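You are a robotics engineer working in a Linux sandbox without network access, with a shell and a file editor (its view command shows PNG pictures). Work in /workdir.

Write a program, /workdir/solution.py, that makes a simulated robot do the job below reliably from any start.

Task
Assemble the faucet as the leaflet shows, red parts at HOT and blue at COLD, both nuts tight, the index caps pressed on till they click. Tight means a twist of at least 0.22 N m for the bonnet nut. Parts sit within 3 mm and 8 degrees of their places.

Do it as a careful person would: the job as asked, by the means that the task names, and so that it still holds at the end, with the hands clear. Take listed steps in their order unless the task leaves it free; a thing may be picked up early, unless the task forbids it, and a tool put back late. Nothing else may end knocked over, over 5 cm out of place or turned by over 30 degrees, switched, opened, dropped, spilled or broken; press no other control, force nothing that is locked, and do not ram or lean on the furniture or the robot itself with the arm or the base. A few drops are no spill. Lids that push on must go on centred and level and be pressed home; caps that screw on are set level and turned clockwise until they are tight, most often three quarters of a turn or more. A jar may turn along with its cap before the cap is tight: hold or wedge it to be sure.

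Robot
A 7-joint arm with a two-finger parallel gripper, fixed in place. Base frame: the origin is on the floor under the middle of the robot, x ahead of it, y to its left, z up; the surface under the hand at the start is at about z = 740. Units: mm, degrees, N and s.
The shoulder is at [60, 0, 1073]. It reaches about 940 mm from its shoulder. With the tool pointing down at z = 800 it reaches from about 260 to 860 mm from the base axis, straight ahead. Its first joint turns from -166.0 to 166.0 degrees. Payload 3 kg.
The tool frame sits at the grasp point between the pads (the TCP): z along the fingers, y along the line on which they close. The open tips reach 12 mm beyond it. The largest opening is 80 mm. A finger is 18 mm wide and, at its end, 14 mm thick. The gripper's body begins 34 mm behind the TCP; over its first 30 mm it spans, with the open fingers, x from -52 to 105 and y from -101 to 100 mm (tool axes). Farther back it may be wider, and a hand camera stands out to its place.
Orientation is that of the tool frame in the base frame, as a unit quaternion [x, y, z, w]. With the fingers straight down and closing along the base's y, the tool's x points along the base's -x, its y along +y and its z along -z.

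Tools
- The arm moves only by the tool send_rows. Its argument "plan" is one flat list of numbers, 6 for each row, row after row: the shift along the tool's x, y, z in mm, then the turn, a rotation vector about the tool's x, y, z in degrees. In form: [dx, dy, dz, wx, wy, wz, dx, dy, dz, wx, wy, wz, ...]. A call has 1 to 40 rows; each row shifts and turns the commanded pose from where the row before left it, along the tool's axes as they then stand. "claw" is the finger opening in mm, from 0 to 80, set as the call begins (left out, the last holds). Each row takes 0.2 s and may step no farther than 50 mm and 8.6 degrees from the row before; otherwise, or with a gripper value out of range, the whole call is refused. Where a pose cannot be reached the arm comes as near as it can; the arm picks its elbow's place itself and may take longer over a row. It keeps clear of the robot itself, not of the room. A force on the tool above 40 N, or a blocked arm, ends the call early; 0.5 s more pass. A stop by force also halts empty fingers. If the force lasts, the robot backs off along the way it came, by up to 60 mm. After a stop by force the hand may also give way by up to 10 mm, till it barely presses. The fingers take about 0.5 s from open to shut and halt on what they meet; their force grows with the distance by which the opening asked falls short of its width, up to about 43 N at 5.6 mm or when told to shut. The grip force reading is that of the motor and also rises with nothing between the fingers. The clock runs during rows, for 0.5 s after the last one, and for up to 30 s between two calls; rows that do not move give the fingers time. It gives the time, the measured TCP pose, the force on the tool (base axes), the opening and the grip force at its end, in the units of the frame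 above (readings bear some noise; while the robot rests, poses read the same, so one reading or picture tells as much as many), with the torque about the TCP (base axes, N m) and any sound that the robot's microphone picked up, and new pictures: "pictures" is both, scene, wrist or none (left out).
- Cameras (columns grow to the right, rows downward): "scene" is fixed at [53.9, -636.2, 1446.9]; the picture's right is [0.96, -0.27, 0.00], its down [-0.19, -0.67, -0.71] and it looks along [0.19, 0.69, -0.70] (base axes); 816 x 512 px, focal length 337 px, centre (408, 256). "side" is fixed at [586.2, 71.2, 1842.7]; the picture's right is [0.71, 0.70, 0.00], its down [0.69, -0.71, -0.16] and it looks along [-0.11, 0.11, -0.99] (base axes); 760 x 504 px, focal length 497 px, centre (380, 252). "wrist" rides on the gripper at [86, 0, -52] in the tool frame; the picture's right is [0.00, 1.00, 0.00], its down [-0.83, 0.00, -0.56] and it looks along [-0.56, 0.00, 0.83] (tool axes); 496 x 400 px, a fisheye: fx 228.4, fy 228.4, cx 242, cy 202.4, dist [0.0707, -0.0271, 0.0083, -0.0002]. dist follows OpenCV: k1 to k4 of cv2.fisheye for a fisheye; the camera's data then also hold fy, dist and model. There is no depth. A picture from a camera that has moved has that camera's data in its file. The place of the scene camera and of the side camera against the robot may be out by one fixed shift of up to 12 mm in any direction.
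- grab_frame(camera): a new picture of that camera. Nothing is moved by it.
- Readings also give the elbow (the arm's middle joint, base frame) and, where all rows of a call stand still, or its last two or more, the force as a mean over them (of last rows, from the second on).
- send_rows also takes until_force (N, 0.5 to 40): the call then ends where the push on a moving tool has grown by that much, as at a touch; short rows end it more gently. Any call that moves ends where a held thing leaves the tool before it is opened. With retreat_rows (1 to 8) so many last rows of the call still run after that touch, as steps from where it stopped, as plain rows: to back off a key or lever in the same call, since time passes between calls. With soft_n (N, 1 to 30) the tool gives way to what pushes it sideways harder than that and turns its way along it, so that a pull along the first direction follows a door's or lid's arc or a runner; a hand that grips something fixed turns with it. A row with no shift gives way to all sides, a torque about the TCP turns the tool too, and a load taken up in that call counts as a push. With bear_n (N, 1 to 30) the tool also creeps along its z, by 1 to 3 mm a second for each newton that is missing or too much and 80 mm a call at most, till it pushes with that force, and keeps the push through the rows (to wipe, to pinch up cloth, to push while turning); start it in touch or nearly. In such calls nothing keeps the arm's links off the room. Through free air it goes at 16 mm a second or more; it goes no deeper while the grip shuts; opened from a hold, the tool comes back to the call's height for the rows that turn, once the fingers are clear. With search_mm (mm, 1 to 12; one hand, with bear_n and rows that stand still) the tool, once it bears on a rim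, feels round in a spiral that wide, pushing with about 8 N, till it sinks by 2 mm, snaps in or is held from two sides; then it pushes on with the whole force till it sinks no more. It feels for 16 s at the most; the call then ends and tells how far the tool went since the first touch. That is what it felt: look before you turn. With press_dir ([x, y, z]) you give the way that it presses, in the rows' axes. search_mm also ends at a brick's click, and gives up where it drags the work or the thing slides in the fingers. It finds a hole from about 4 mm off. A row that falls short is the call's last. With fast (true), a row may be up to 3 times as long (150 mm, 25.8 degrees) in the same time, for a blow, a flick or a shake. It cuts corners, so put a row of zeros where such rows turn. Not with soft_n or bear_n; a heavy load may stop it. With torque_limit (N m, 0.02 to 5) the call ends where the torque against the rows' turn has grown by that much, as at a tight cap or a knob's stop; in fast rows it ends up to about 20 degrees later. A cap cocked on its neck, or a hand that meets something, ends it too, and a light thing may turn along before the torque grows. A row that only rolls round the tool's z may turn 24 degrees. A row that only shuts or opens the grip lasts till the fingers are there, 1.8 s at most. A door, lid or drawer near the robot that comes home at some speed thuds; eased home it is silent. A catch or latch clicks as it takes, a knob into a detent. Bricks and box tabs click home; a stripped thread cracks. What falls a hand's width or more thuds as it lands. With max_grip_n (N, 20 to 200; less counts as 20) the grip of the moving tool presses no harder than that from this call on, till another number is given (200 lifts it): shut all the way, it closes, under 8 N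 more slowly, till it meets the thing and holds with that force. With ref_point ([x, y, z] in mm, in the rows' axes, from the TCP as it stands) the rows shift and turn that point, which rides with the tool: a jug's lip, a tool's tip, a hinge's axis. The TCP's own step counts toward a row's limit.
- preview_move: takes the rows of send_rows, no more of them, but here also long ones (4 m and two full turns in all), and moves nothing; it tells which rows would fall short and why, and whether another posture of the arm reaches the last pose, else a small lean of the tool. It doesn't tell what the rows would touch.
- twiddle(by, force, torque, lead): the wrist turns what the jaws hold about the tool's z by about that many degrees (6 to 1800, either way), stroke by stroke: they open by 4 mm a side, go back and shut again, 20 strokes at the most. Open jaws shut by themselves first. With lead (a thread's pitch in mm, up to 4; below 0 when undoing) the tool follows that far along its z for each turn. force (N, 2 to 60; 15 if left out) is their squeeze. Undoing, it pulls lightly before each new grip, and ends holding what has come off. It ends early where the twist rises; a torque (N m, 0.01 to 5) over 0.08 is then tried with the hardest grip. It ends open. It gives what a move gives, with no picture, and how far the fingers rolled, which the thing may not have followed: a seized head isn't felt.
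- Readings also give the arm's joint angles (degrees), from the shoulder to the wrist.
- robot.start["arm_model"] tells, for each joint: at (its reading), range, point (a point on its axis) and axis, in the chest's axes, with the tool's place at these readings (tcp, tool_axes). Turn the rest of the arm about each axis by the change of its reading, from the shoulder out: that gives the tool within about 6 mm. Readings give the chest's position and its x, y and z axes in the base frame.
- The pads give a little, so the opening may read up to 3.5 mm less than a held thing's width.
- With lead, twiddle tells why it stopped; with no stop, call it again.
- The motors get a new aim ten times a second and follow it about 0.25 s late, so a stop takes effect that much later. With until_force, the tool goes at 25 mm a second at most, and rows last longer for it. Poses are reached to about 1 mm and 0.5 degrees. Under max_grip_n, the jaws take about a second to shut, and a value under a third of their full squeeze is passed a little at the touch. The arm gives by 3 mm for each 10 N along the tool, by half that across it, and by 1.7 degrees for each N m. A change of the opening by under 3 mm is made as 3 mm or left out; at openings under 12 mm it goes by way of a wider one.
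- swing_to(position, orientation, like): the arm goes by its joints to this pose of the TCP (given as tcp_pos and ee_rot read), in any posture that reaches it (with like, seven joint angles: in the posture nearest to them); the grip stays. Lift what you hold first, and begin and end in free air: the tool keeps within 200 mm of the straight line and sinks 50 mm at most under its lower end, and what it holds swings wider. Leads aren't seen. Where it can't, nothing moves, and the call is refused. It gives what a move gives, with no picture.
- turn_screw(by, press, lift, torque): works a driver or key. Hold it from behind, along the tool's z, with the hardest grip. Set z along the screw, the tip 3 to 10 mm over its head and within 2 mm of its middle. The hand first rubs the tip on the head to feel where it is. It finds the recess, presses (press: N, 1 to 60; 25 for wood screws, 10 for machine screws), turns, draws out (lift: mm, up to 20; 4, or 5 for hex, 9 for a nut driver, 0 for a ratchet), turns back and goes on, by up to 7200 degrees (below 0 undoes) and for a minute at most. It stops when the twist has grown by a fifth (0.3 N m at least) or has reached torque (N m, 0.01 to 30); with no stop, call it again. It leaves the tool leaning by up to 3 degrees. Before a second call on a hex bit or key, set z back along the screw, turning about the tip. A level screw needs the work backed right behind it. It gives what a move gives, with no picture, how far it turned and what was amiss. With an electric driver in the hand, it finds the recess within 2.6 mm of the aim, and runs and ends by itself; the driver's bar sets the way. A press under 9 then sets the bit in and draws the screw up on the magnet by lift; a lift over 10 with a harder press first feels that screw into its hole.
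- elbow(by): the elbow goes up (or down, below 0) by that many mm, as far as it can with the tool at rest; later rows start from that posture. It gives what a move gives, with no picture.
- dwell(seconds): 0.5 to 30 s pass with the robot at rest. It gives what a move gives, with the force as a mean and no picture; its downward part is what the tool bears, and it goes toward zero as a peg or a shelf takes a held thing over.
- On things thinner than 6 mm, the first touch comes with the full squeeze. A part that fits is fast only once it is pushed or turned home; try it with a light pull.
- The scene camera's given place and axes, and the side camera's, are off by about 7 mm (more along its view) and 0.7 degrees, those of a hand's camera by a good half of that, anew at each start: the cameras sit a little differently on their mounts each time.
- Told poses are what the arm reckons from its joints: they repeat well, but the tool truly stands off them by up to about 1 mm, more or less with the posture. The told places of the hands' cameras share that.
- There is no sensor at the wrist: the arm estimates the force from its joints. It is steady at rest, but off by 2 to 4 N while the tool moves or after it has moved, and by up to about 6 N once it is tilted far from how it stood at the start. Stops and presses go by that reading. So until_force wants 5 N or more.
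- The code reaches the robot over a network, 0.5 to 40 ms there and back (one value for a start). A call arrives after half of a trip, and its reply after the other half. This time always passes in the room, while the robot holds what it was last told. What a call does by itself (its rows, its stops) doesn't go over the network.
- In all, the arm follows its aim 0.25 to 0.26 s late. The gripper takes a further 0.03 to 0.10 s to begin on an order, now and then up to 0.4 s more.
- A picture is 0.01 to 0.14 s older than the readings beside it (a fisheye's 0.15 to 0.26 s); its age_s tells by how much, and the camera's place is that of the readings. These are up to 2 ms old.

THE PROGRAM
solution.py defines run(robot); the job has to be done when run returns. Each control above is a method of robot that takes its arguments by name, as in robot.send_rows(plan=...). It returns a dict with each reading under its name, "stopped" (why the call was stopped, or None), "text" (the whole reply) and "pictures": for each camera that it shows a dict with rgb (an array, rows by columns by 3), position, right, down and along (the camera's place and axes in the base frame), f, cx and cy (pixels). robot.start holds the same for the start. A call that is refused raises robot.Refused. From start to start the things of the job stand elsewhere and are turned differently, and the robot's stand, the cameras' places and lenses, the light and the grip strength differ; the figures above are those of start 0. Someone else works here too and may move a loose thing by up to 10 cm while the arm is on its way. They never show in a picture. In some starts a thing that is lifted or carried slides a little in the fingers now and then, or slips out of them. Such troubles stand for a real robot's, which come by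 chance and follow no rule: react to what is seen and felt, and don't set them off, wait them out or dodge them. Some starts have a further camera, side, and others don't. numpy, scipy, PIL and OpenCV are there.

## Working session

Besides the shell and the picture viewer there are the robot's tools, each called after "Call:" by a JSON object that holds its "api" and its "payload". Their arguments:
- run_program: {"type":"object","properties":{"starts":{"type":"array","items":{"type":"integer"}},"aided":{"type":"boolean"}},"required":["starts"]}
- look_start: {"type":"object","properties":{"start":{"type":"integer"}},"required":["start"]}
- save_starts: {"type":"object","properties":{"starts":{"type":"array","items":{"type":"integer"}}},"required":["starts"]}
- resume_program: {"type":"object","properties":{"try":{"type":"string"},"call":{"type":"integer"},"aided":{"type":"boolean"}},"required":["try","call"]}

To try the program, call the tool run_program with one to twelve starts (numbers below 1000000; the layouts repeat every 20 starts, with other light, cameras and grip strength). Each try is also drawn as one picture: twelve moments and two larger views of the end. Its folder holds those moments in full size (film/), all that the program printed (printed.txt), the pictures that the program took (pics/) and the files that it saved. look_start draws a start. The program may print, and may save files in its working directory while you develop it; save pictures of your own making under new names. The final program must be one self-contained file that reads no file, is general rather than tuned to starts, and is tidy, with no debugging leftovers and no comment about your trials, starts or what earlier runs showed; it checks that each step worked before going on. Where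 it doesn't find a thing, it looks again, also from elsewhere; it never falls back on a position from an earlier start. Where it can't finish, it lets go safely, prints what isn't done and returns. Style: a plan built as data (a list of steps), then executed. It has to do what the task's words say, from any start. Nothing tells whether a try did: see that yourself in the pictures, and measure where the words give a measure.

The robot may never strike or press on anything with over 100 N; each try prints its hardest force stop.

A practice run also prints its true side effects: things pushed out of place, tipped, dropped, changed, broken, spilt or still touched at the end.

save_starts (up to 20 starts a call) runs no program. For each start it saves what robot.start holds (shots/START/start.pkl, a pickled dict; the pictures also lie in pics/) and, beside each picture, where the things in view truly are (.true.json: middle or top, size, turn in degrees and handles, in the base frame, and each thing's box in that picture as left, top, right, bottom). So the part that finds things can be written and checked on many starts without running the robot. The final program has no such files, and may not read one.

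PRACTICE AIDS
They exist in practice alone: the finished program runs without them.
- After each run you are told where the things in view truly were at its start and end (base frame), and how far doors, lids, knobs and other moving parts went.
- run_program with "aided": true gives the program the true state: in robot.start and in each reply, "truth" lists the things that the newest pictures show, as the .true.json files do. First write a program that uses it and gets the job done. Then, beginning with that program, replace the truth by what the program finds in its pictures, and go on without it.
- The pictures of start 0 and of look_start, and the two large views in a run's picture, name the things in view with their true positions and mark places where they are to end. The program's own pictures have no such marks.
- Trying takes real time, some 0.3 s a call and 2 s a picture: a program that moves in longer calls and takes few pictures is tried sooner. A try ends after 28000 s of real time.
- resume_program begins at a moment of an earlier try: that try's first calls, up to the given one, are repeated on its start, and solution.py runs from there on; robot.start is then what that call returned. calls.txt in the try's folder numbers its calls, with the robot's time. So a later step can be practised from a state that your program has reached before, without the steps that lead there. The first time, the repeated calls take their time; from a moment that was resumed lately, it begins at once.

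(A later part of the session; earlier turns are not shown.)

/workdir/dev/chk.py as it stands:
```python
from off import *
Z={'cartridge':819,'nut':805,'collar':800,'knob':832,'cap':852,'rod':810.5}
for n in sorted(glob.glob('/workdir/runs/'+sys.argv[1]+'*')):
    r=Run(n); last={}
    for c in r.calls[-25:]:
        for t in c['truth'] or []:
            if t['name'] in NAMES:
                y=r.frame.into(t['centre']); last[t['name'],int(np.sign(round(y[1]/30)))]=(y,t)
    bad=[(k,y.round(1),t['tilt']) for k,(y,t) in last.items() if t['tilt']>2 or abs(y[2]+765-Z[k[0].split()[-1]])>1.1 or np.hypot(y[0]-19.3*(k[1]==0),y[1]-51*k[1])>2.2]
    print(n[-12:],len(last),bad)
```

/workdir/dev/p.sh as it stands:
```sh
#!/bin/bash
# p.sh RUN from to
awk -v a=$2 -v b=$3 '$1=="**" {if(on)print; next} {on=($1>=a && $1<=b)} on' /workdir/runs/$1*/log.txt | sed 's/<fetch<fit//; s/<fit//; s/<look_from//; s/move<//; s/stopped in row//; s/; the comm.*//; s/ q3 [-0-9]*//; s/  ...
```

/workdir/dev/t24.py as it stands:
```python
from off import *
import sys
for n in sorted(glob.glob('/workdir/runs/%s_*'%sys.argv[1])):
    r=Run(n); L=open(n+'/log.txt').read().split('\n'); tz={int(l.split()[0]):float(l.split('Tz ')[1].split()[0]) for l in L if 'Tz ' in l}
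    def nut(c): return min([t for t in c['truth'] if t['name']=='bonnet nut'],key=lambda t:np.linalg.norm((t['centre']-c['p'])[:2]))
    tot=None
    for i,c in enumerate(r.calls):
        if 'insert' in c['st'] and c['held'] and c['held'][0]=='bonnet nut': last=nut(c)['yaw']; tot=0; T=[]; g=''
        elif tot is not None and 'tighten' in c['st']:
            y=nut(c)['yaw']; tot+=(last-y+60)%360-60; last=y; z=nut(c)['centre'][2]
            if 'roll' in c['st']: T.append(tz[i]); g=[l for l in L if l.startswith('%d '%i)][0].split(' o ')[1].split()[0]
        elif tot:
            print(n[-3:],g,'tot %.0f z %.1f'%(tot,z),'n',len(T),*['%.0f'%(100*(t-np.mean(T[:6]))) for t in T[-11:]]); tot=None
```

Call:
{"api": "run_program", "payload": {"starts": [200,201,202,203,204,205,206,207,208,209,210,211], "aided": true}}

```text
start 200: the program ran to its end; ended at 568 s after 340 calls; force stops 0; side effects: none; picture: runs/044_start200/film.png
truly, at the start (base frame, mm): red valve cartridge middle [692.0, 267.0, 772.0], turned -142.0 degrees; chrome collar middle [480.0, 618.0, 753.0], turned -80.0 degrees; acrylic knob middle [661.0, -74.0, 757.0], turned -87.0 degrees; blue valve cartridge middle [466.0, 174.0, 772.0], turned -56.0 degrees; chrome collar middle [460.0, 418.0, 753.0], turned 21.0 degrees; acrylic knob middle [579.0, -104.0, 757.0], turned 176.0 degrees; lift rod middle [490.0, -150.0, 790.0], turned -113.0 degrees; bonnet nut middle [690.0, 557.0, 750.0], turned -34.0 degrees; red index cap middle [516.0, 32.0, 747.0], turned 158.0 degrees; bonnet nut middle [592.0, 425.0, 750.0], turned -142.0 degrees; blue index cap middle [463.0, 51.0, 747.0], turned 157.0 degrees; rod block middle [489.0, -148.0, 755.0], turned -113.0 degrees
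truly, at the end (base frame, mm): red valve cartridge middle [590.0, 242.0, 819.0], turned -162.0 degrees; chrome collar middle [589.0, 139.0, 800.0], turned -120.0 degrees; acrylic knob middle [590.0, 241.0, 832.0], turned -57.0 degrees; blue valve cartridge middle [590.0, 139.0, 819.0], turned -16.0 degrees; chrome collar middle [590.0, 242.0, 800.0], turned 0.0 degrees; acrylic knob middle [591.0, 139.0, 832.0], turned -126.0 degrees; lift rod middle [611.0, 191.0, 811.0], turned -82.0 degrees; bonnet nut middle [590.0, 139.0, 805.0], turned -65.0 degrees; red index cap middle [590.0, 242.0, 852.0], turned 178.0 degrees; bonnet nut middle [590.0, 241.0, 805.0], turned -173.0 degrees; blue index cap middle [590.0, 139.0, 853.0], turned 167.0 degrees; leaflet middle [857.0, 108.0, 873.0], turned -86.0 degrees
[244] fit the knob at COLD: the knob is no longer where it was

start 201: the program ran to its end; ended at 595 s after 350 calls; force stops 0; side effects: none; picture: runs/044_start201/film.png
truly, at the start (base frame, mm): red valve cartridge middle [662.0, 214.0, 772.0], turned 154.0 degrees; chrome collar middle [675.0, 131.0, 753.0], turned -161.0 degrees; acrylic knob middle [586.0, -391.0, 757.0], turned -171.0 degrees; blue valve cartridge middle [657.0, 254.0, 772.0], turned 70.0 degrees; chrome collar middle [463.0, 288.0, 753.0], turned 22.0 degrees; acrylic knob middle [649.0, -554.0, 757.0], turned -87.0 degrees; lift rod middle [487.0, -437.0, 790.0], turned -117.0 degrees; bonnet nut middle [567.0, 201.0, 750.0], turned -161.0 degrees; red index cap middle [463.0, -243.0, 747.0], turned -110.0 degrees; bonnet nut middle [406.0, 55.0, 750.0], turned 32.0 degrees; blue index cap middle [383.0, -375.0, 747.0], turned 45.0 degrees; rod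 block middle [485.0, -436.0, 755.0], turned -117.0 degrees; leaflet middle [771.0, -189.0, 873.0], turned -103.0 degrees
truly, at the end (base frame, mm): red valve cartridge middle [590.0, -59.0, 819.0], turned 71.0 degrees; chrome collar middle [590.0, -59.0, 800.0], turned 179.0 degrees; acrylic knob middle [591.0, -60.0, 832.0], turned -151.0 degrees; blue valve cartridge middle [590.0, -162.0, 819.0], turned 157.0 degrees; chrome collar middle [590.0, -161.0, 800.0], turned -27.0 degrees; acrylic knob middle [590.0, -161.0, 832.0], turned -68.0 degrees; lift rod middle [609.0, -111.0, 811.0], turned -50.0 degrees; bonnet nut middle [590.0, -161.0, 805.0], turned 132.0 degrees; red index cap middle [590.0, -59.0, 852.0], turned -80.0 degrees; bonnet nut middle [590.0, -59.0, 805.0], turned 0.0 degrees; blue index cap middle [590.0, -162.0, 853.0], turned 75.0 degrees; leaflet middle [771.0, -189.0, 873.0], turned -103.0 degrees
[324] fit the lift rod at centre: the lift rod does not go into its place

start 202: the program ran to its end; ended at 583 s after 342 calls; force stops 0; side effects: none; picture: runs/044_start202/film.png
truly, at the start (base frame, mm): red valve cartridge middle [162.0, 696.0, 772.0], turned 138.0 degrees; chrome collar middle [254.0, 515.0, 753.0], turned -17.0 degrees; acrylic knob middle [478.0, 547.0, 757.0], turned -10.0 degrees; blue valve cartridge middle [1.0, 624.0, 772.0], turned 133.0 degrees; chrome collar middle [266.0, 339.0, 753.0], turned 169.0 degrees; acrylic knob middle [550.0, 429.0, 757.0], turned 85.0 degrees; lift rod middle [520.0, 127.0, 790.0], turned -29.0 degrees; bonnet nut middle [300.0, 787.0, 750.0], turned -69.0 degrees; red index cap middle [493.0, 329.0, 747.0], turned 57.0 degrees; bonnet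 nut middle [413.0, 638.0, 750.0], turned 112.0 degrees; blue index cap middle [307.0, 392.0, 747.0], turned -85.0 degrees
truly, at the end (base frame, mm): red valve cartridge middle [353.0, 553.0, 819.0], turned 117.0 degrees; chrome collar middle [354.0, 552.0, 800.0], turned 93.0 degrees; acrylic knob middle [353.0, 553.0, 832.0], turned -100.0 degrees; blue valve cartridge middle [425.0, 480.0, 819.0], turned 93.0 degrees; chrome collar middle [424.0, 481.0, 800.0], turned 169.0 degrees; acrylic knob middle [426.0, 481.0, 832.0], turned 95.0 degrees; lift rod middle [402.0, 531.0, 810.0], turned 13.0 degrees; bonnet nut middle [425.0, 480.0, 805.0], turned -111.0 degrees; red index cap middle [353.0, 553.0, 853.0], turned 77.0 degrees; bonnet nut middle [353.0, 552.0, 805.0], turned -169.0 degrees; blue index cap middle [426.0, 481.0, 853.0], turned -165.0 degrees; leaflet middle [617.0, 661.0, 873.0], turned -41.0 degrees

start 203: the program ran to its end; ended at 588 s after 355 calls; force stops 0; side effects: none; picture: runs/044_start203/film.png
truly, at the start (base frame, mm): red valve cartridge middle [720.0, 337.0, 772.0], turned 168.0 degrees; chrome collar middle [532.0, 441.0, 753.0], turned -144.0 degrees; acrylic knob middle [567.0, 45.0, 757.0], turned 9.0 degrees; blue valve cartridge middle [587.0, 318.0, 772.0], turned 22.0 degrees; chrome collar middle [660.0, 247.0, 753.0], turned 159.0 degrees; acrylic knob middle [550.0, -264.0, 757.0], turned -22.0 degrees; lift rod middle [626.0, -132.0, 790.0], turned -81.0 degrees; bonnet nut middle [746.0, 452.0, 750.0], turned 30.0 degrees; red index cap middle [557.0, -176.0, 747.0], turned -73.0 degrees; bonnet nut middle [902.0, 251.0, 750.0], turned -91.0 degrees; blue index cap middle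 [744.0, -143.0, 747.0], turned 80.0 degrees; rod block middle [624.0, -131.0, 755.0], turned -81.0 degrees
truly, at the end (base frame, mm): red valve cartridge middle [690.0, 142.0, 819.0], turned 148.0 degrees; chrome collar middle [690.0, 38.0, 800.0], turned 176.0 degrees; acrylic knob middle [690.0, 142.0, 832.0], turned 79.0 degrees; blue valve cartridge middle [690.0, 40.0, 819.0], turned -8.0 degrees; chrome collar middle [690.0, 142.0, 800.0], turned 159.0 degrees; acrylic knob middle [690.0, 40.0, 832.0], turned 18.0 degrees; lift rod middle [710.0, 91.0, 810.0], turned -60.0 degrees; bonnet nut middle [690.0, 39.0, 805.0], turned -14.0 degrees; red index cap middle [690.0, 142.0, 852.0], turned -43.0 degrees; bonnet nut middle [690.0, 141.0, 805.0], turned 169.0 degrees; blue index cap middle [690.0, 40.0, 853.0], turned 120.0 degrees; rod block middle [625.0, -131.0, 755.0], turned -81.0 degrees; leaflet middle [903.0, -9.0, 873.0], turned -93.0 degrees

start 204: the program ran to its end; ended at 536 s after 334 calls; force stops 0; side effects: none; picture: runs/044_start204/film.png
truly, at the start (base frame, mm): red valve cartridge middle [640.0, 279.0, 772.0], turned 28.0 degrees; chrome collar middle [681.0, 209.0, 753.0], turned -132.0 degrees; acrylic knob middle [591.0, 20.0, 757.0], turned 59.0 degrees; blue valve cartridge middle [894.0, 308.0, 772.0], turned 81.0 degrees; chrome collar middle [571.0, 138.0, 753.0], turned 115.0 degrees; acrylic knob middle [674.0, -179.0, 757.0], turned -24.0 degrees; lift rod middle [739.0, -352.0, 790.0], turned -115.0 degrees; bonnet nut middle [678.0, 356.0, 750.0], turned -40.0 degrees; red index cap middle [590.0, -147.0, 747.0], turned -50.0 degrees; bonnet nut middle [769.0, 289.0, 750.0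], turned 9.0 degrees; blue index cap middle [625.0, -59.0, 747.0], turned 98.0 degrees
truly, at the end (base frame, mm): red valve cartridge middle [740.0, 91.0, 819.0], turned 9.0 degrees; chrome collar middle [739.0, 91.0, 800.0], turned -142.0 degrees; acrylic knob middle [741.0, 91.0, 832.0], turned -12.0 degrees; blue valve cartridge middle [740.0, -11.0, 819.0], turned -21.0 degrees; chrome collar middle [740.0, -10.0, 800.0], turned 105.0 degrees; acrylic knob middle [740.0, -11.0, 832.0], turned -14.0 degrees; lift rod middle [760.0, 42.0, 810.0], turned -55.0 degrees; bonnet nut middle [740.0, -11.0, 805.0], turned -87.0 degrees; red index cap middle [740.0, 91.0, 853.0], turned -30.0 degrees; bonnet nut middle [740.0, 91.0, 805.0], turned -19.0 degrees; blue index cap middle [740.0, -11.0, 852.0], turned 103.0 degrees

start 205: the program ran to its end; ended at 509 s after 316 calls; force stops 0; side effects: none; picture: runs/044_start205/film.png
truly, at the start (base frame, mm): red valve cartridge middle [119.0, 687.0, 772.0], turned 78.0 degrees; chrome collar middle [-75.0, 642.0, 753.0], turned 14.0 degrees; acrylic knob middle [477.0, 312.0, 757.0], turned 55.0 degrees; blue valve cartridge middle [243.0, 421.0, 772.0], turned -146.0 degrees; chrome collar middle [347.0, 341.0, 753.0], turned -2.0 degrees; acrylic knob middle [627.0, 367.0, 757.0], turned 178.0 degrees; lift rod middle [531.0, 120.0, 790.0], turned -28.0 degrees; bonnet nut middle [99.0, 593.0, 750.0], turned 120.0 degrees; red index cap middle [521.0, 243.0, 747.0], turned -53.0 degrees; bonnet nut middle [234.0, 665.0, 750.0], turned 106.0 degrees; blue index cap middle [325.0, 240.0, 747.0], turned -117.0 degrees; rod block middle [529.0, 119.0, 755.0], turned -28.0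 degrees
truly, at the end (base frame, mm): red valve cartridge middle [317.0, 517.0, 819.0], turned 59.0 degrees; chrome collar middle [390.0, 444.0, 800.0], turned -35.0 degrees; acrylic knob middle [318.0, 517.0, 832.0], turned 95.0 degrees; blue valve cartridge middle [390.0, 445.0, 819.0], turned -165.0 degrees; chrome collar middle [317.0, 517.0, 800.0], turned 40.0 degrees; acrylic knob middle [390.0, 445.0, 832.0], turned -162.0 degrees; lift rod middle [368.0, 494.0, 810.0], turned 32.0 degrees; bonnet nut middle [390.0, 445.0, 805.0], turned 71.0 degrees; red index cap middle [317.0, 517.0, 852.0], turned -22.0 degrees; bonnet nut middle [317.0, 517.0, 805.0], turned 77.0 degrees; blue index cap middle [390.0, 445.0, 852.0], turned -107.0 degrees; leaflet middle [467.0, 698.0, 873.0], turned -47.0 degrees

start 206: the program ran to its end; ended at 578 s after 350 calls; force stops 0; side effects: none; picture: runs/044_start206/film.png
truly, at the start (base frame, mm): red valve cartridge middle [207.0, 546.0, 772.0], turned 147.0 degrees; chrome collar middle [176.0, 667.0, 753.0], turned -122.0 degrees; acrylic knob middle [488.0, 244.0, 757.0], turned -23.0 degrees; blue valve cartridge middle [-23.0, 810.0, 772.0], turned -157.0 degrees; chrome collar middle [301.0, 414.0, 753.0], turned 75.0 degrees; acrylic knob middle [238.0, 491.0, 757.0], turned -171.0 degrees; lift rod middle [510.0, 339.0, 790.0], turned -75.0 degrees; bonnet nut middle [139.0, 812.0, 750.0], turned -153.0 degrees; red index cap middle [446.0, 286.0, 747.0], turned -53.0 degrees; bonnet nut middle [218.0, 800.0, 750.0], turned 128.0 degrees; blue index cap middle [443.0, 413.0, 747.0], turned -129.0 degrees; rod block middle [508.0, 339.0, 755.0], turned -75.0 degrees
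truly, at the end (base frame, mm): red valve cartridge middle [318.0, 658.0, 819.0], turned 137.0 degrees; chrome collar middle [319.0, 658.0, 800.0], turned -131.0 degrees; acrylic knob middle [390.0, 587.0, 832.0], turned 17.0 degrees; blue valve cartridge middle [390.0, 586.0, 819.0], turned 173.0 degrees; chrome collar middle [389.0, 586.0, 800.0], turned 74.0 degrees; acrylic knob middle [318.0, 658.0, 832.0], turned 139.0 degrees; lift rod middle [369.0, 636.0, 810.0], turned -35.0 degrees; bonnet nut middle [390.0, 586.0, 805.0], turned 119.0 degrees; red index cap middle [318.0, 658.0, 852.0], turned -3.0 degrees; bonnet nut middle [317.0, 658.0, 805.0], turned 59.0 degrees; blue index cap middle [390.0, 586.0, 852.0], turned -110.0 degrees; rod block middle [509.0, 339.0, 755.0], turned -75.0 degrees; leaflet middle [493.0, 766.0, 873.0], turned -47.0 degrees

start 207: the program ran to its end; ended at 535 s after 325 calls; force stops 0; side effects: none; picture: runs/044_start207/film.png
truly, at the start (base frame, mm): red valve cartridge middle [542.0, 660.0, 772.0], turned -96.0 degrees; chrome collar middle [297.0, 434.0, 753.0], turned -173.0 degrees; acrylic knob middle [512.0, 175.0, 757.0], turned -11.0 degrees; blue valve cartridge middle [403.0, 333.0, 772.0], turned -17.0 degrees; chrome collar middle [427.0, 413.0, 753.0], turned 166.0 degrees; acrylic knob middle [664.0, 204.0, 757.0], turned -163.0 degrees; lift rod middle [714.0, -28.0, 790.0], turned -28.0 degrees; bonnet nut middle [420.0, 506.0, 750.0], turned -147.0 degrees; red index cap middle [695.0, 96.0, 747.0], turned 97.0 degrees; bonnet nut middle [520.0, 576.0, 750.0], turned -143.0 degrees; blue index cap middle [604.0, 104.0, 747.0], turned -4.0 degrees; rod block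 middle [713.0, -29.0, 755.0], turned -28.0 degrees
truly, at the end (base frame, mm): red valve cartridge middle [530.0, 376.0, 819.0], turned -157.0 degrees; chrome collar middle [602.0, 303.0, 800.0], turned 157.0 degrees; acrylic knob middle [601.0, 303.0, 832.0], turned -21.0 degrees; blue valve cartridge middle [602.0, 303.0, 819.0], turned -28.0 degrees; chrome collar middle [529.0, 375.0, 800.0], turned 157.0 degrees; acrylic knob middle [529.0, 376.0, 832.0], turned -153.0 degrees; lift rod middle [580.0, 353.0, 810.0], turned 24.0 degrees; bonnet nut middle [530.0, 375.0, 805.0], turned -177.0 degrees; red index cap middle [530.0, 376.0, 852.0], turned 128.0 degrees; bonnet nut middle [602.0, 303.0, 805.0], turned -83.0 degrees; blue index cap middle [602.0, 303.0, 852.0], turned 12.0 degrees; leaflet middle [775.0, 411.0, 873.0], turned -39.0 degrees

start 208: the program ran to its end; ended at 541 s after 332 calls; force stops 0; side effects: none; picture: runs/044_start208/film.png
truly, at the start (base frame, mm): red valve cartridge middle [52.0, 628.0, 772.0], turned 115.0 degrees; chrome collar middle [116.0, 465.0, 753.0], turned -132.0 degrees; acrylic knob middle [520.0, 401.0, 757.0], turned 52.0 degrees; blue valve cartridge middle [236.0, 656.0, 772.0], turned 151.0 degrees; chrome collar middle [196.0, 428.0, 753.0], turned 132.0 degrees; acrylic knob middle [561.0, 185.0, 757.0], turned -136.0 degrees; lift rod middle [469.0, 268.0, 790.0], turned -13.0 degrees; bonnet nut middle [155.0, 636.0, 750.0], turned 4.0 degrees; red index cap middle [425.0, 139.0, 747.0], turned 18.0 degrees; bonnet nut middle [171.0, 555.0, 750.0], turned 28.0 degrees; blue index cap middle [348.0, 296.0, 747.0], turned 1.0 degrees; rod block middle [468.0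, 267.0, 755.0], turned -13.0 degrees
truly, at the end (base frame, mm): red valve cartridge middle [318.0, 517.0, 819.0], turned 85.0 degrees; chrome collar middle [388.0, 445.0, 800.0], turned -169.0 degrees; acrylic knob middle [317.0, 517.0, 832.0], turned 79.0 degrees; blue valve cartridge middle [390.0, 445.0, 819.0], turned 131.0 degrees; chrome collar middle [318.0, 516.0, 800.0], turned 120.0 degrees; acrylic knob middle [389.0, 445.0, 832.0], turned -96.0 degrees; lift rod middle [367.0, 497.0, 810.0], turned 28.0 degrees; bonnet nut middle [390.0, 445.0, 805.0], turned -45.0 degrees; red index cap middle [318.0, 516.0, 853.0], turned 58.0 degrees; bonnet nut middle [317.0, 517.0, 805.0], turned -12.0 degrees; blue index cap middle [390.0, 445.0, 853.0], turned 11.0 degrees; leaflet middle [516.0, 694.0, 873.0], turned -41.0 degrees; rod block middle [468.0, 267.0, 755.0], turned -13.0 degrees
[191] fit the collar at HOT: the collar slid in the fingers and was put back
[200] SLIDE move<travel<look_from held collar off [ 1.5 -0.1  3.5] tilt 0/-0 was [ 1.7  1.  -0.2] 0
[225] fit the knob at HOT: the knob is no longer where it was

start 209: the program ran to its end; ended at 544 s after 324 calls; force stops 0; side effects: none; picture: runs/044_start209/film.png
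truly, at the start (base frame, mm): red valve cartridge middle [321.0, 637.0, 772.0], turned -74.0 degrees; chrome collar middle [116.0, 572.0, 753.0], turned 128.0 degrees; acrylic knob middle [323.0, 286.0, 757.0], turned 24.0 degrees; blue valve cartridge middle [250.0, 659.0, 772.0], turned -99.0 degrees; chrome collar middle [146.0, 434.0, 753.0], turned -170.0 degrees; acrylic knob middle [494.0, 415.0, 757.0], turned -80.0 degrees; lift rod middle [627.0, 238.0, 790.0], turned -58.0 degrees; bonnet nut middle [203.0, 752.0, 750.0], turned -23.0 degrees; red index cap middle [507.0, 142.0, 747.0], turned -49.0 degrees; bonnet nut middle [196.0, 629.0, 750.0], turned 127.0 degrees; blue index cap middle [474.0, 324.0, 747.0], turned -7.0 degrees; rod block middle [625.0, 238.0, 755.0], turned -58.0 degrees
truly, at the end (base frame, mm): red valve cartridge middle [318.0, 517.0, 819.0], turned -74.0 degrees; chrome collar middle [391.0, 444.0, 800.0], turned 98.0 degrees; acrylic knob middle [390.0, 445.0, 832.0], turned 24.0 degrees; blue valve cartridge middle [389.0, 445.0, 819.0], turned -119.0 degrees; chrome collar middle [317.0, 517.0, 800.0], turned -180.0 degrees; acrylic knob middle [318.0, 517.0, 832.0], turned -100.0 degrees; lift rod middle [365.0, 495.0, 810.0], turned -8.0 degrees; bonnet nut middle [390.0, 445.0, 805.0], turned -72.0 degrees; red index cap middle [318.0, 517.0, 853.0], turned -1.0 degrees; bonnet nut middle [317.0, 517.0, 805.0], turned 86.0 degrees; blue index cap middle [389.0, 445.0, 852.0], turned 3.0 degrees; leaflet middle [530.0, 682.0, 873.0], turned -39.0 degrees

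start 210: the program ran to its end; ended at 556 s after 329 calls; force stops 0; side effects: none; picture: runs/044_start210/film.png
truly, at the start (base frame, mm): red valve cartridge middle [473.0, 426.0, 772.0], turned 69.0 degrees; chrome collar middle [660.0, 302.0, 753.0], turned 103.0 degrees; acrylic knob middle [426.0, 70.0, 757.0], turned -27.0 degrees; blue valve cartridge middle [691.0, 160.0, 772.0], turned -9.0 degrees; chrome collar middle [443.0, 520.0, 753.0], turned 97.0 degrees; acrylic knob middle [662.0, -10.0, 757.0], turned -78.0 degrees; lift rod middle [617.0, -199.0, 790.0], turned -55.0 degrees; bonnet nut middle [688.0, 486.0, 750.0], turned 23.0 degrees; red index cap middle [487.0, -61.0, 747.0], turned -23.0 degrees; bonnet nut middle [631.0, 412.0, 750.0], turned -54.0 degrees; blue index cap middle [555.0, -59.0, 747.0], turned 163.0 degrees; rod block middle [615.0, -199.0, 755.0], turned -55.0 degrees
truly, at the end (base frame, mm): red valve cartridge middle [590.0, 192.0, 819.0], turned 39.0 degrees; chrome collar middle [591.0, 192.0, 800.0], turned 101.0 degrees; acrylic knob middle [590.0, 89.0, 832.0], turned -18.0 degrees; blue valve cartridge middle [590.0, 89.0, 819.0], turned 25.0 degrees; chrome collar middle [591.0, 90.0, 800.0], turned 48.0 degrees; acrylic knob middle [591.0, 192.0, 832.0], turned -89.0 degrees; lift rod middle [610.0, 140.0, 810.0], turned -7.0 degrees; bonnet nut middle [590.0, 89.0, 805.0], turned -29.0 degrees; red index cap middle [590.0, 192.0, 853.0], turned 7.0 degrees; bonnet nut middle [590.0, 191.0, 805.0], turned -86.0 degrees; blue index cap middle [590.0, 89.0, 853.0], turned 174.0 degrees; leaflet middle [852.0, 86.0, 873.0], turned -81.0 degrees

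start 211: the program ran to its end; ended at 589 s after 364 calls; force stops 1, the hardest at 40 N; side effects: none; picture: runs/044_start211/film.png
truly, at the start (base frame, mm): red valve cartridge middle [436.0, 464.0, 772.0], turned 119.0 degrees; chrome collar middle [488.0, 209.0, 753.0], turned -137.0 degrees; acrylic knob middle [654.0, -89.0, 757.0], turned -19.0 degrees; blue valve cartridge middle [586.0, 398.0, 772.0], turned 177.0 degrees; chrome collar middle [515.0, 45.0, 753.0], turned -72.0 degrees; acrylic knob middle [726.0, 86.0, 757.0], turned -2.0 degrees; lift rod middle [518.0, -304.0, 790.0], turned -80.0 degrees; bonnet nut middle [713.0, 291.0, 750.0], turned 164.0 degrees; red index cap middle [455.0, -131.0, 747.0], turned 81.0 degrees; bonnet nut middle [623.0, 303.0, 750.0], turned 62.0 degrees; blue index cap middle [500.0, -59.0, 747.0], turned -128.0 degrees; rod block middle [516.0, -304.0, 755.0], turned -80.0 degrees
truly, at the end (base frame, mm): red valve cartridge middle [640.0, 141.0, 819.0], turned 150.0 degrees; chrome collar middle [640.0, 38.0, 800.0], turned -161.0 degrees; acrylic knob middle [640.0, 40.0, 832.0], turned 0.0 degrees; blue valve cartridge middle [640.0, 39.0, 819.0], turned 147.0 degrees; chrome collar middle [641.0, 141.0, 800.0], turned -73.0 degrees; acrylic knob middle [640.0, 141.0, 832.0], turned -92.0 degrees; lift rod middle [659.0, 91.0, 810.0], turned -39.0 degrees; bonnet nut middle [640.0, 141.0, 805.0], turned 135.0 degrees; red index cap middle [640.0, 141.0, 852.0], turned 111.0 degrees; bonnet nut middle [640.0, 39.0, 805.0], turned 26.0 degrees; blue index cap middle [641.0, 39.0, 853.0], turned -115.0 degrees; leaflet middle [920.0, 76.0, 873.0], turned -81.0 degrees
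[29] fit the red cartridge at HOT: the red cartridge slipped out of the fingers
[110] open<tighten [640.2 140.3 818.3] stopped in row 1: the force on the tool passed its limit at 40 N (the readings are from af
[250] fit the collar at COLD: the collar slipped out of the fingers
[261] SLIDE move<insert<fit held collar off [1.3 0.4 4.2] tilt 0/-0 was [1.  0.5 0.5] -0
```

```bash
cd /workdir/dev; python chk.py 044; python t24.py 044 | cut -c1-60; cat t42.py; grep -c swing_to ../runs/044*/log.txt; for d in ../runs/044*; do awk '{for(i=1;i<=NF;i++) if($i=="q3"){v=$(i+1); if(v<0)v=-v; if(v>m)m=v}} END{printf "%d ", m}' $d/log.txt; done
```

```text
044_start200 12 [(('lift rod', -1), array([ -99.5, -339.7,   71. ]), 1), (('lift rod', 0), array([20.8,  1.1, 46. ]), 3)]
044_start201 12 [(('lift rod', -1), array([-189. , -148.6,   25. ]), 87)]
044_start202 12 [(('lift rod', -1), array([-182.2, -367.9,   70. ]), 1), (('lift rod', 0), array([19.6,  1.8, 45. ]), 3)]
044_start203 12 [(('lift rod', -1), array([ -63.9, -221.2,   71. ]), 1), (('lift rod', 0), array([20.1,  0.8, 45. ]), 3)]
044_start204 12 [(('lift rod', -1), array([  -2., -394.,   71.]), 1), (('lift rod', 0), array([20.1,  1. , 45. ]), 4)]
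044_start205 12 [(('lift rod', -1), array([-130.6, -380.7,   70. ]), 2)]
044_start206 12 [(('lift rod', -1), array([ -90. , -310.9,   70. ]), 1), (('lift rod', 0), array([21. , -1.4, 45. ]), 3)]
044_start207 12 [(('lift rod', -1), array([-151.7, -367.5,   71. ]), 2)]
044_start208 12 [(('lift rod', -1), array([ -69.6, -232.3,   70. ]), 2), (('lift rod', 0), array([20.5,  1.7, 45. ]), 4)]
044_start209 12 [(('lift rod', -1), array([  22.9, -365.5,   71. ]), 2), (('lift rod', 0), array([17.9,  2.2, 45. ]), 4)]
044_start210 12 [(('lift rod', -1), array([  26.6, -340.3,   70. ]), 2)]
044_start211 12 [(('lift rod', -1), array([-121. , -394.5,   70. ]), 1)]
200 35.6/34 tot 1101 z 805.0 n 27 60 45 36 22 18 -1 58 44 27
200 36.0/35 tot 1101 z 805.0 n 27 63 56 36 33 19 -1 22 48 43
201 35.5/29 tot 1102 z 805.0 n 29 41 19 14 10 6 59 38 31 24 
201 35.9/30 tot 1106 z 805.0 n 29 65 60 50 38 17 13 31 39 32
202 35.2/34 tot 1101 z 805.0 n 23 27 20 38 33 41 43 39 34 30
202 35.2/34 tot 1100 z 805.0 n 28 23 17 13 -3 41 38 9 0 -12 
203 36.0/34 tot 1102 z 805.0 n 27 56 53 50 22 34 36 8 72 68 
203 36.0/34 tot 1103 z 805.0 n 26 54 56 51 38 35 31 10 73 47
204 35.3/24 tot 1099 z 805.0 n 31 20 14 1 -20 26 21 13 16 -5
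204 35.1/24 tot 1096 z 805.0 n 30 42 29 22 15 1 58 33 32 21 
205 35.7/32 tot 1099 z 805.0 n 26 38 40 26 19 12 5 20 65 39 
205 35.3/32 tot 1099 z 805.0 n 27 22 10 7 -6 -7 42 26 21 14 
206 35.6/23 tot 1097 z 805.0 n 26 21 23 13 3 -5 36 20 16 9 1
206 35.2/23 tot 1096 z 805.0 n 25 25 18 13 14 48 55 37 25 19
207 35.7/31 tot 1100 z 805.0 n 25 49 29 36 22 -3 52 62 39 24
207 35.7/34 tot 1101 z 805.0 n 28 41 47 45 35 22 14 60 45 50
208 35.6/31 tot 1100 z 805.0 n 27 56 46 26 5 12 18 60 32 26 
208 35.3/31 tot 1101 z 805.0 n 26 51 46 30 19 -3 49 39 42 38
209 35.4/24 tot 1099 z 805.0 n 26 18 24 12 5 1 40 37 36 30 3
209 35.1/23 tot 1099 z 805.0 n 26 29 36 18 5 50 55 19 32 27 
210 35.6/34 tot 1101 z 805.0 n 27 60 49 48 30 14 18 75 34 28
210 35.4/31 tot 1101 z 805.0 n 26 37 45 17 22 -1 47 49 32 26
211 35.2/25 tot 1099 z 805.0 n 31 30 19 14 -3 53 39 38 31 26
211 35.9/32 tot 1100 z 805.0 n 25 49 46 36 34 10 -6 49 44 24
from off import *
rows=[]
for d in sorted([x for a in sys.argv[1:] for x in glob.glob('/workdir/runs/'+a+'_*')]):
    r=Run(d); f=r.frame
    R=turn('z',round(bearing(f.R[:,0])/45)*45); q=f.p@R; q[:2]=np.round((q[:2]-40)/50)*50+40; F=Pose(R@q,R)
    last=None
    for c in r.calls:
        for t in c['truth'] or []:
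            if t['name']=='lift rod': last=t
    if last and last['centre'][2]>805: rows.append((*F.into(last['centre'])[:2],last['centre'][2],last['tilt'],last['size'][2]))
a=np.array(rows); print(len(a),'mean',a.mean(0))
from scipy.optimize import least_squares
s=least_squares(lambda v:np.hypot(a[:,0]-v[0],a[:,1]-v[1])-v[2],[19,0,2]).x; print('circle',s)
print(np.sort(np.hypot(a[:,0]-s[0],a[:,1]-s[1])).round(1)); print(np.unique(a[:,3],return_counts=True))
print(a[:,:2].round(1).tolist())
../runs/044_start200/log.txt:2
../runs/044_start201/log.txt:0
../runs/044_start202/log.txt:0
../runs/044_start203/log.txt:0
../runs/044_start204/log.txt:0
../runs/044_start205/log.txt:2
../runs/044_start206/log.txt:1
../runs/044_start207/log.txt:0
../runs/044_start208/log.txt:0
../runs/044_start209/log.txt:1
../runs/044_start210/log.txt:1
../runs/044_start211/log.txt:1
59 54 30 40 26 64 60 49 30 63 63 119 
```

```bash
cd /workdir/dev; python t42.py 035 037 044 | cut -c1-700; ./p.sh 044_start201 305 350 230
```

```text
33 mean [ 19.59   0.47 810.12   2.21  91.  ]
circle [19.29  0.68  1.59]
[0.4 0.7 0.7 0.7 0.8 1.  1.  1.2 1.2 1.3 1.5 1.5 1.6 1.6 1.7 1.7 1.7 1.7 1.7 1.7 1.7 1.7 1.7 1.7 1.8 2.1 2.1 2.1 2.2 2.3 2.3 2.4 3.1]
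(array([0., 1., 2., 3., 4., 5.]), array([11,  2,  1,  8, 10,  1]))
[[19.0, -1.0], [20.4, 0.5], [21.0, 1.0], [18.1, 1.9], [21.3, -0.5], [19.7, 2.3], [18.1, 1.9], [20.9, 1.9], [20.0, 2.0], [18.0, -1.0], [19.0, -0.9], [17.8, -2.0], [18.3, -0.7], [21.0, 2.0], [19.0, 3.0], [20.9, 0.0], [19.0, 0.0], [19.0, -0.5], [19.0, -1.0], [19.0, 0.0], [20.0, 0.0], [21.0, 1.0], [19.0, -1.0], [19.7, 1.2], [20.0, 1.0], [20.0, 2.0], [19.5, -0.9], [20.6, -1.2], [19.7, -0.5], [20.9, 1.9], [18.1, 1.9], [20.0, 0.0], [19.0, 1.0]]
305 503.7 press [ 591.1 -161.7 884.5] tw 67 ln 0 o 0.0/22 F [2.3 0. 1.1] Tz -0.10 
306 505.7 travel<look_at<measure<find [ 560.6 -397.2 883.9] tw 68 ln 0 o 0.0/21 F [-0.8 0.6 0.7] Tz -0.01 
307 506.4 look<look_at<measure<find [ 560.6 -397.1 883.9] tw 69 ln 0 o 0.0/21 F [-0.9 0.3 0.5] Tz -0.01 
308 508.5 travel<look_at<look_round<measure<find [ 445.1 -453. 884. ] tw 70 ln 0 o 0.0/22 F [-0.5 0.6 1.8] Tz 0.01 
309 509.2 look<look_at<look_round<measure<find [ 445. -453.7 883.7] tw 70 ln 0 o 0.0/22 F [-0.6 -0.1 1.7] Tz 0.04 
310 511.4 travel<look_at<look_round<measure<find [ 453.5 -408.7 883.3] tw 6 ln 0 o 0.0/22 F [ 0.2 -0.3 1.1] Tz -0.12 
311 512.2 look<look_at<look_round<measure<find [ 453.6 -408.6 883.2] tw 6 ln 0 o 0.0/22 F [ 0.4 -0.4 1.1] Tz -0.12 
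312 514.4 travel<come_down<pick [ 488.5 -439. 867.9] tw 56 ln 0 o 25.0/0 F [-0.2 -1.1 -0.3] Tz 0.02 
313 515.1 look<come_down<pick [ 488.4 -439. 868.2] tw 56 ln 0 o 25.0/0 F [-0.3 -0.9 0. ] Tz 0.04 
314 517.7 lower<come_down<pick [ 488.9 -439. 829.5] tw 56 ln 0 o 25.0/0 F [-0.1 0. 1.4] Tz 0.03 
315 519.0 shut<take<pick [ 488.9 -439. 829.8] tw 56 ln 0 o 13.3/30 F [-0.1 0.3 1.9] Tz 0.02 
316 520.1 lift<pick [ 487.9 -438.7 874.3] tw 56 ln 0 o 13.3/30 F [-1.1 1.2 1.2] Tz 0.04 held lift rod off [ 1.4 2. -0. ] tilt 2/1 
317 520.9 look<pick [ 488.1 -438.9 874.2] tw 56 ln 0 o 13.3/31 F [-1.2 1.1 1.4] Tz 0.04 held lift rod off [ 1.9 1.2 -0.1] tilt 2/1 
318 525.5 travel<insert [ 611.2 -109.5 891.2] tw 101 ln 1 o 13.3/30 F [ 0.6 0.3 -0.7] Tz 0.05 held lift rod off [ 2.1 1.1 -0.1] tilt 3/3 
319 526.3 look<insert [ 610.9 -109.4 890.9] tw 101 ln 1 o 13.3/30 F [ 0.4 0.1 -1.3] Tz 0.03 held lift rod off [2.2 1.8 0.6] tilt 3/3 
320 527.2 insert [ 610.3 -110.4 884.1] tw 101 ln 1 o 13.3/30 F [ 0.5 -0.3 0. ] Tz -0.04 held lift rod off [ 1.9 1.1 -0.2] tilt 3/3 
321 529.0 lower<insert [ 610.1 -110.7 876.9] tw 101 ln 1 o 13.3/30 F [0.8 0. 1.5] Tz -0.07 held lift rod off [1.5 1.9 0.6] tilt 3/3 6: touch
322 530.9 lower<insert [ 611. -110.8 876.7] tw 101 ln 1 o 13.3/30 F [ 1. -0.3 1.6] Tz -0.08 held lift rod off [1.4 1.8 0.4] tilt 3/3 7: touch
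323 541.2 feel_down<insert [ 614.5 -112.6 871.2] tw 101 ln 1 o 13.3/30 F [ 1.1 -0.7 2. ] Tz 0.00 held lift rod off [ 3.7 1.1 -0. ] tilt 6/5 the tool went since the first touch: [3.9, -2.0, -5.5]| 2: it sank and bears again, or is 
324 542.3 lower<insert [ 614.6 -112.7 871.2] tw 101 ln 1 o 13.3/30 F [ 1.3 -0.6 2. ] Tz -0.01 held lift rod off [ 3.7 1.3 -0. ] tilt 6/5 3: touch
** fit the lift rod at centre: the lift rod does not go into its place
325 543.8 lift [ 615. -113.2 940.8] tw 101 ln 1 o 13.3/30 F [-0.5 0.2 -0.1] Tz -0.05 held lift rod off [ 3.2 1.7 -0.4] tilt 5/4 
326 549.2 travel<set_down [ 443. -271.9 813.3] tw 16 ln 60 o 13.3/30 F [-1.3 -1.3 0.3] Tz -0.13 held lift rod off [2.8 0.9 0. ] tilt 64/5 
327 553.3 lower<set_down [ 442.4 -271.1 778.5] tw 15 ln 60 o 13.3/30 F [-1.3 -0.8 1.6] Tz -0.09 held lift rod off [ 2.6 -0. 0.2] tilt 64/5 
328 554.7 open<let_go<set_down [ 442.4 -271.1 778.5] tw 15 ln 60 o 25.0/0 F [-1.3 -1.1 0.8] Tz -0.06 
329 556.0 let_go<set_down [ 442.6 -270.8 855.1] tw 15 ln 60 o 25.0/0 F [-1.5 -2.6 0.1] Tz -0.24 
330 558.7 travel<look_at<measure<find [ 514.3 -228.4 884. ] tw 57 ln 0 o 25.0/0 F [ 0.2 -1.4 1.5] Tz -0.11 
331 559.4 look<look_at<measure<find [ 514.6 -228.4 884. ] tw 57 ln 0 o 25.0/0 F [ 0.3 -1.3 1. ] Tz -0.11 
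332 561.4 travel<look_at<look_round<measure<find [ 395. -289.6 883.5] tw 61 ln 1 o 25.0/0 F [-1.1 -1. 0.9] Tz -0.04 
333 562.1 look<look_at<look_round<measure<find [ 395.7 -289.4 883.6] tw 61 ln 0 o 25.0/0 F [-1.3 -1. 1.1] Tz -0.05 
334 564.3 travel<look_at<look_round<measure<find [ 430.6 -319.3 883.8] tw 121 ln 0 o 25.0/0 F [-1.3 1.1 1.5] Tz 0.05 
335 565.1 look<look_at<look_round<measure<find [ 430.7 -319.1 883.8] tw 121 ln 0 o 25.0/0 F [-1.3 1.1 1.4] Tz 0.06 
336 571.2 travel<come_down<pick [ 444.3 -276.3 785.8] tw 13 ln 45 o 25.0/0 F [-0.4 0.1 -1.5] Tz 0.00 
337 571.9 look<come_down<pick [ 444. -276. 785.7] tw 13 ln 45 o 25.0/0 F [-0.4 0.4 -1.7] Tz 0.00 
338 574.1 lower<come_down<pick [ 443.7 -276. 757.2] tw 13 ln 45 o 25.0/0 F [-0.7 0.9 -0.7] Tz 0.08 
339 575.4 shut<take<pick [ 443.7 -276. 757.1] tw 13 ln 45 o 12.9/30 F [-0.7 1. -0.8] Tz 0.07 
340 576.6 lift<pick [ 443.3 -276.2 802.2] tw 13 ln 45 o 12.9/30 F [-0.6 -1.7 -0.4] Tz -0.21 held lift rod off [1.9 0.1 1.1] tilt 87/1 
341 582.1 travel<insert [ 603.9 -118.7 895.1] tw 62 ln 41 o 12.9/30 F [-2.6 0.3 0.4] Tz -0.10 held lift rod off [ 2.8 -0.2 -0.2] tilt 0/-0 
342 582.8 look<insert [ 604.1 -118.3 894.3] tw 62 ln 41 o 12.9/30 F [-2.9 0.6 0.2] Tz -0.13 held lift rod off [2.7 0.4 0.2] tilt 0/-0 
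343 583.6 insert [ 604.4 -118.5 888.9] tw 62 ln 41 o 12.9/30 F [-2.5 1.5 0.5] Tz -0.11 held lift rod off [ 2.4 0.7 -0.1] tilt 0/-0 
344 588.0 lower<insert [ 604.3 -118.6 855.7] tw 62 ln 41 o 12.9/30 F [-1.2 1.9 2.9] Tz 0.05 held lift rod off [2.2 1.3 1.1] tilt 1/1 19: touch
345 589.1 open<let_go [ 604.3 -118.6 855.6] tw 62 ln 41 o 25.0/0 F [-0.9 1. 1.8] Tz 0.03 
346 590.0 let_go [ 604.1 -118.7 885.3] tw 62 ln 41 o 25.0/0 F [-2.7 0. 1. ] Tz -0.11 
347 590.8 look<sits [ 604.2 -118.8 885. ] tw 62 ln 41 o 25.0/0 F [-3.4 0.1 1. ] Tz -0.15 
348 593.2 travel<sits [640.9 -32.7 883.9] tw 72 ln 0 o 25.0/0 F [ 1.2 -1.3 1.4] Tz -0.03 
349 593.9 look<sits [640.1 -32.6 884. ] tw 72 ln 0 o 25.0/0 F [ 0.7 -1. 2. ] Tz -0.02 
350 595.3 travel<withdraw [ 578.9 -29. 1019.8] tw 72 ln 0 o 25.0/0 F [-0.4 0.8 -0.1] Tz 0.03 
```

```bash
cd /workdir/dev; for s in 200 205 206 209 210 211; do echo == $s; grep -B2 -A2 swing_to ../runs/044_start$s/log.txt | awk '{q="";for(i=1;i<=NF;i++) if($i=="q3") q=$(i+1); print $1,$2,substr($3,1,70),$4,$5,$6,$7,$8,"q3",q}'; done
```

```text
== 200
15 27.5 look<look_from<map_table [506.5 268.5 880.1] tw 128 q3 52
16 29.7 move<right_posture<travel<look_from<map_table [ 471.1 246.7 1080.5] tw q3 56
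17 32.1 swing_to<right_posture<travel<look_from<map_table [ 471.2 247.3 1079.7] tw q3 1
18 35.3 move<travel<look_from<map_table [509.5 107.4 879.4] tw 186 q3 -12
19 36.0 look<look_from<map_table [509.3 107.4 879.5] tw 186 q3 -12
--        q3 
252 433.1 look<look_from<survey<find<fetch<fit [ 502.5 -111.7 1025.9] tw q3 -52
253 437.1 move<right_posture<travel<look_from<look_at<measure<find<fetch<fit [ 524.9 -116.9 1079.6] tw q3 -59
254 439.7 swing_to<right_posture<travel<look_from<look_at<measure<find<fetch<fit [ 525.5 -117.7 1079.6] tw q3 -1
255 441.4 move<travel<look_from<look_at<measure<find<fetch<fit [ 634.2 -117.6 879.5] tw q3 -0
256 442.1 look<look_from<look_at<measure<find<fetch<fit [ 634.2 -117.2 878.8] tw q3 -0
== 205
15 24.3 look<look_from<map_table [233.5 490.7 880.4] tw 128 q3 56
16 26.5 move<right_posture<travel<look_from<map_table [ 219.9 452.7 1079.7] tw q3 60
17 29.0 swing_to<right_posture<travel<look_from<map_table [ 220.4 452.2 1079.9] tw q3 2
18 32.1 move<travel<look_from<map_table [342.6 372.8 879.7] tw 186 q3 -9
19 32.9 look<look_from<map_table [342.3 372.7 879.7] tw 186 q3 -9
--        q3 
298 479.1 look<look_from<look_at<look_round<measure<find<fetch<fit [490.5 106.3 876.6] tw 6 q3 -64
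299 481.4 move<right_posture<travel<look_from<come_down<pick<fetch<fit [ 526. 114.3 1080.6] tw q3 -61
300 484.0 swing_to<right_posture<travel<look_from<come_down<pick<fetch<fit [ 525.9 115.2 1079.9] tw q3 0
301 485.6 move<travel<look_from<come_down<pick<fetch<fit [531.5 121.6 867.9] tw 55 q3 1
302 486.3 look<look_from<come_down<pick<fetch<fit [531.6 121.5 867.7] tw 55 q3 1
== 206
19 27.8 look<look_from<map_table [359.3 514.2 880. ] tw q3 56
20 37.1 move<right_posture<travel<look_from<look_at<measure<find<fetch<fit [ 301.4 414.4 1079.6] tw q3 60
21 39.6 swing_to<right_posture<travel<look_from<look_at<measure<find<fetch<fit [ 301.4 414.8 1080.6] tw q3 2
22 41.7 move<travel<look_from<look_at<measure<find<fetch<fit [114.1 561.2 873.8] tw 86 q3 14
23 42.5 look<look_from<look_at<measure<find<fetch<fit [114.5 561.1 874. ] tw q3 14
== 209
19 29.3 look<look_from<map_table [348.4 372.3 880.5] tw 186 q3 61
20 39.0 move<right_posture<travel<look_from<look_at<measure<find<fetch<fit [ 353.2 379.3 1080.3] tw q3 63
21 41.8 swing_to<right_posture<travel<look_from<look_at<measure<find<fetch<fit [ 354.6 379.2 1079.8] tw q3 1
22 44.1 move<travel<look_from<look_at<measure<find<fetch<fit [236.4 668.9 876.9] tw 85 q3 11
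23 44.9 look<look_from<look_at<measure<find<fetch<fit [236.8 668.3 876.5] tw 85 q3 11
== 210
17 26.9 look<look_from<map_table [512.9 68.8 880.2] tw 186 q3 60
18 36.4 move<right_posture<travel<look_from<look_at<measure<find<fetch<fit [ 533.7 72.4 1080. ] q3 63
19 39.1 swing_to<right_posture<travel<look_from<look_at<measure<find<fetch<fit [ 534.1 71.9 1080. ] q3 1
20 42.7 move<travel<look_from<look_at<measure<find<fetch<fit [404.8 479.7 880.7] tw 86 q3 21
21 44.2 look<look_from<look_at<measure<find<fetch<fit [404.1 480.1 880.8] tw 86 q3 21
== 211
17 28.0 look<look_from<map_table [565.7 190.4 880.8] tw 128 q3 65
18 30.2 move<right_posture<travel<look_from<map_table [ 509.5 169. 1080.4] tw q3 119
19 34.4 swing_to<right_posture<travel<look_from<map_table [ 509. 169.1 1079.7] tw q3 2
20 37.5 move<travel<look_from<map_table [546.4 30.6 879.9] tw 186 q3 -9
21 38.2 look<look_from<map_table [546.1 30.7 880. ] tw q3 -9
```

```bash
cd /workdir/dev; for r in 031 035 037 038 044; do python t24.py $r 2>/dev/null; done | awk '{split($2,a,"/"); print a[2], $4, $1}' | sort -n | awk '{s[$1]=s[$1]" "$2} END{for(k in s) print k": "s[k]}' | sort -n; cat y1.py | head -50
```

```text
20:  1095 1096 1098 1100
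21:  1096
22:  1094 1096 1096 1096 1097 1097 1098 1098
23:  1096 1097 1098 1098 1098 1099 1099
24:  1095 1096 1096 1097 1098 1099 1099
25:  1097 1097 1098 1099
26:  1097 1097 1097 1098 1099 1100 1101
27:  1097 1097 1100 1100
28:  1098 1098 1099 1099
29:  1097 1097 1098 1098 1098 1099 1102
30:  1098 1098 1099 1099 1099 1100 1100 1106
31:  1095 1097 1098 1100 1100 1100 1101 1101 1101
32:  1098 1099 1099 1099 1099 1099 1100 1100 1100 1100 1100 1101 1102 1103
33:  1099 1100 1101
34:  1099 1099 1099 1100 1100 1101 1101 1101 1101 1101 1102 1102 1103
35:  1100 1101 1102
36:  1103
37:  1101
def run(robot):
    np.set_printoptions(suppress=True, precision=2, linewidth=200)
    arm=Arm(robot)
    def show(tag,r):
        ts=[t for t in r['truth'] if t['name']=='bonnet nut']; t=min(ts,key=lambda t:np.linalg.norm((t['centre']-arm.pose.p)[:2]))
        print(tag,'hand %.1f nut %.0f Tz %.3f o %.1f/%.0f'%(hand_yaw(arm.pose.R),t['yaw'],r['wrist_torque'][2],r['opening'],r['grasp_force']),r['stopped'] or '')
    r=arm.send([REST]*3,claw=0,max_grip_n=200); print(r['text']); show('shut',r)
    show('go',arm.send([[0,0,0,0,0,5]]*3))
    for i in range(22): show(i,arm.send([[0,0,0,0,0,2],REST]))
    for i in range(3): show('rest',arm.send([REST]*2))
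    show('open',arm.send([REST]*3,claw=47))
    for i in range(3): show('rest',arm.send([REST]*2))
    show('shut',arm.send([REST]*3,claw=0))
    for i in range(14): show(-i,arm.send([[0,0,0,0,0,-2],REST]))
```

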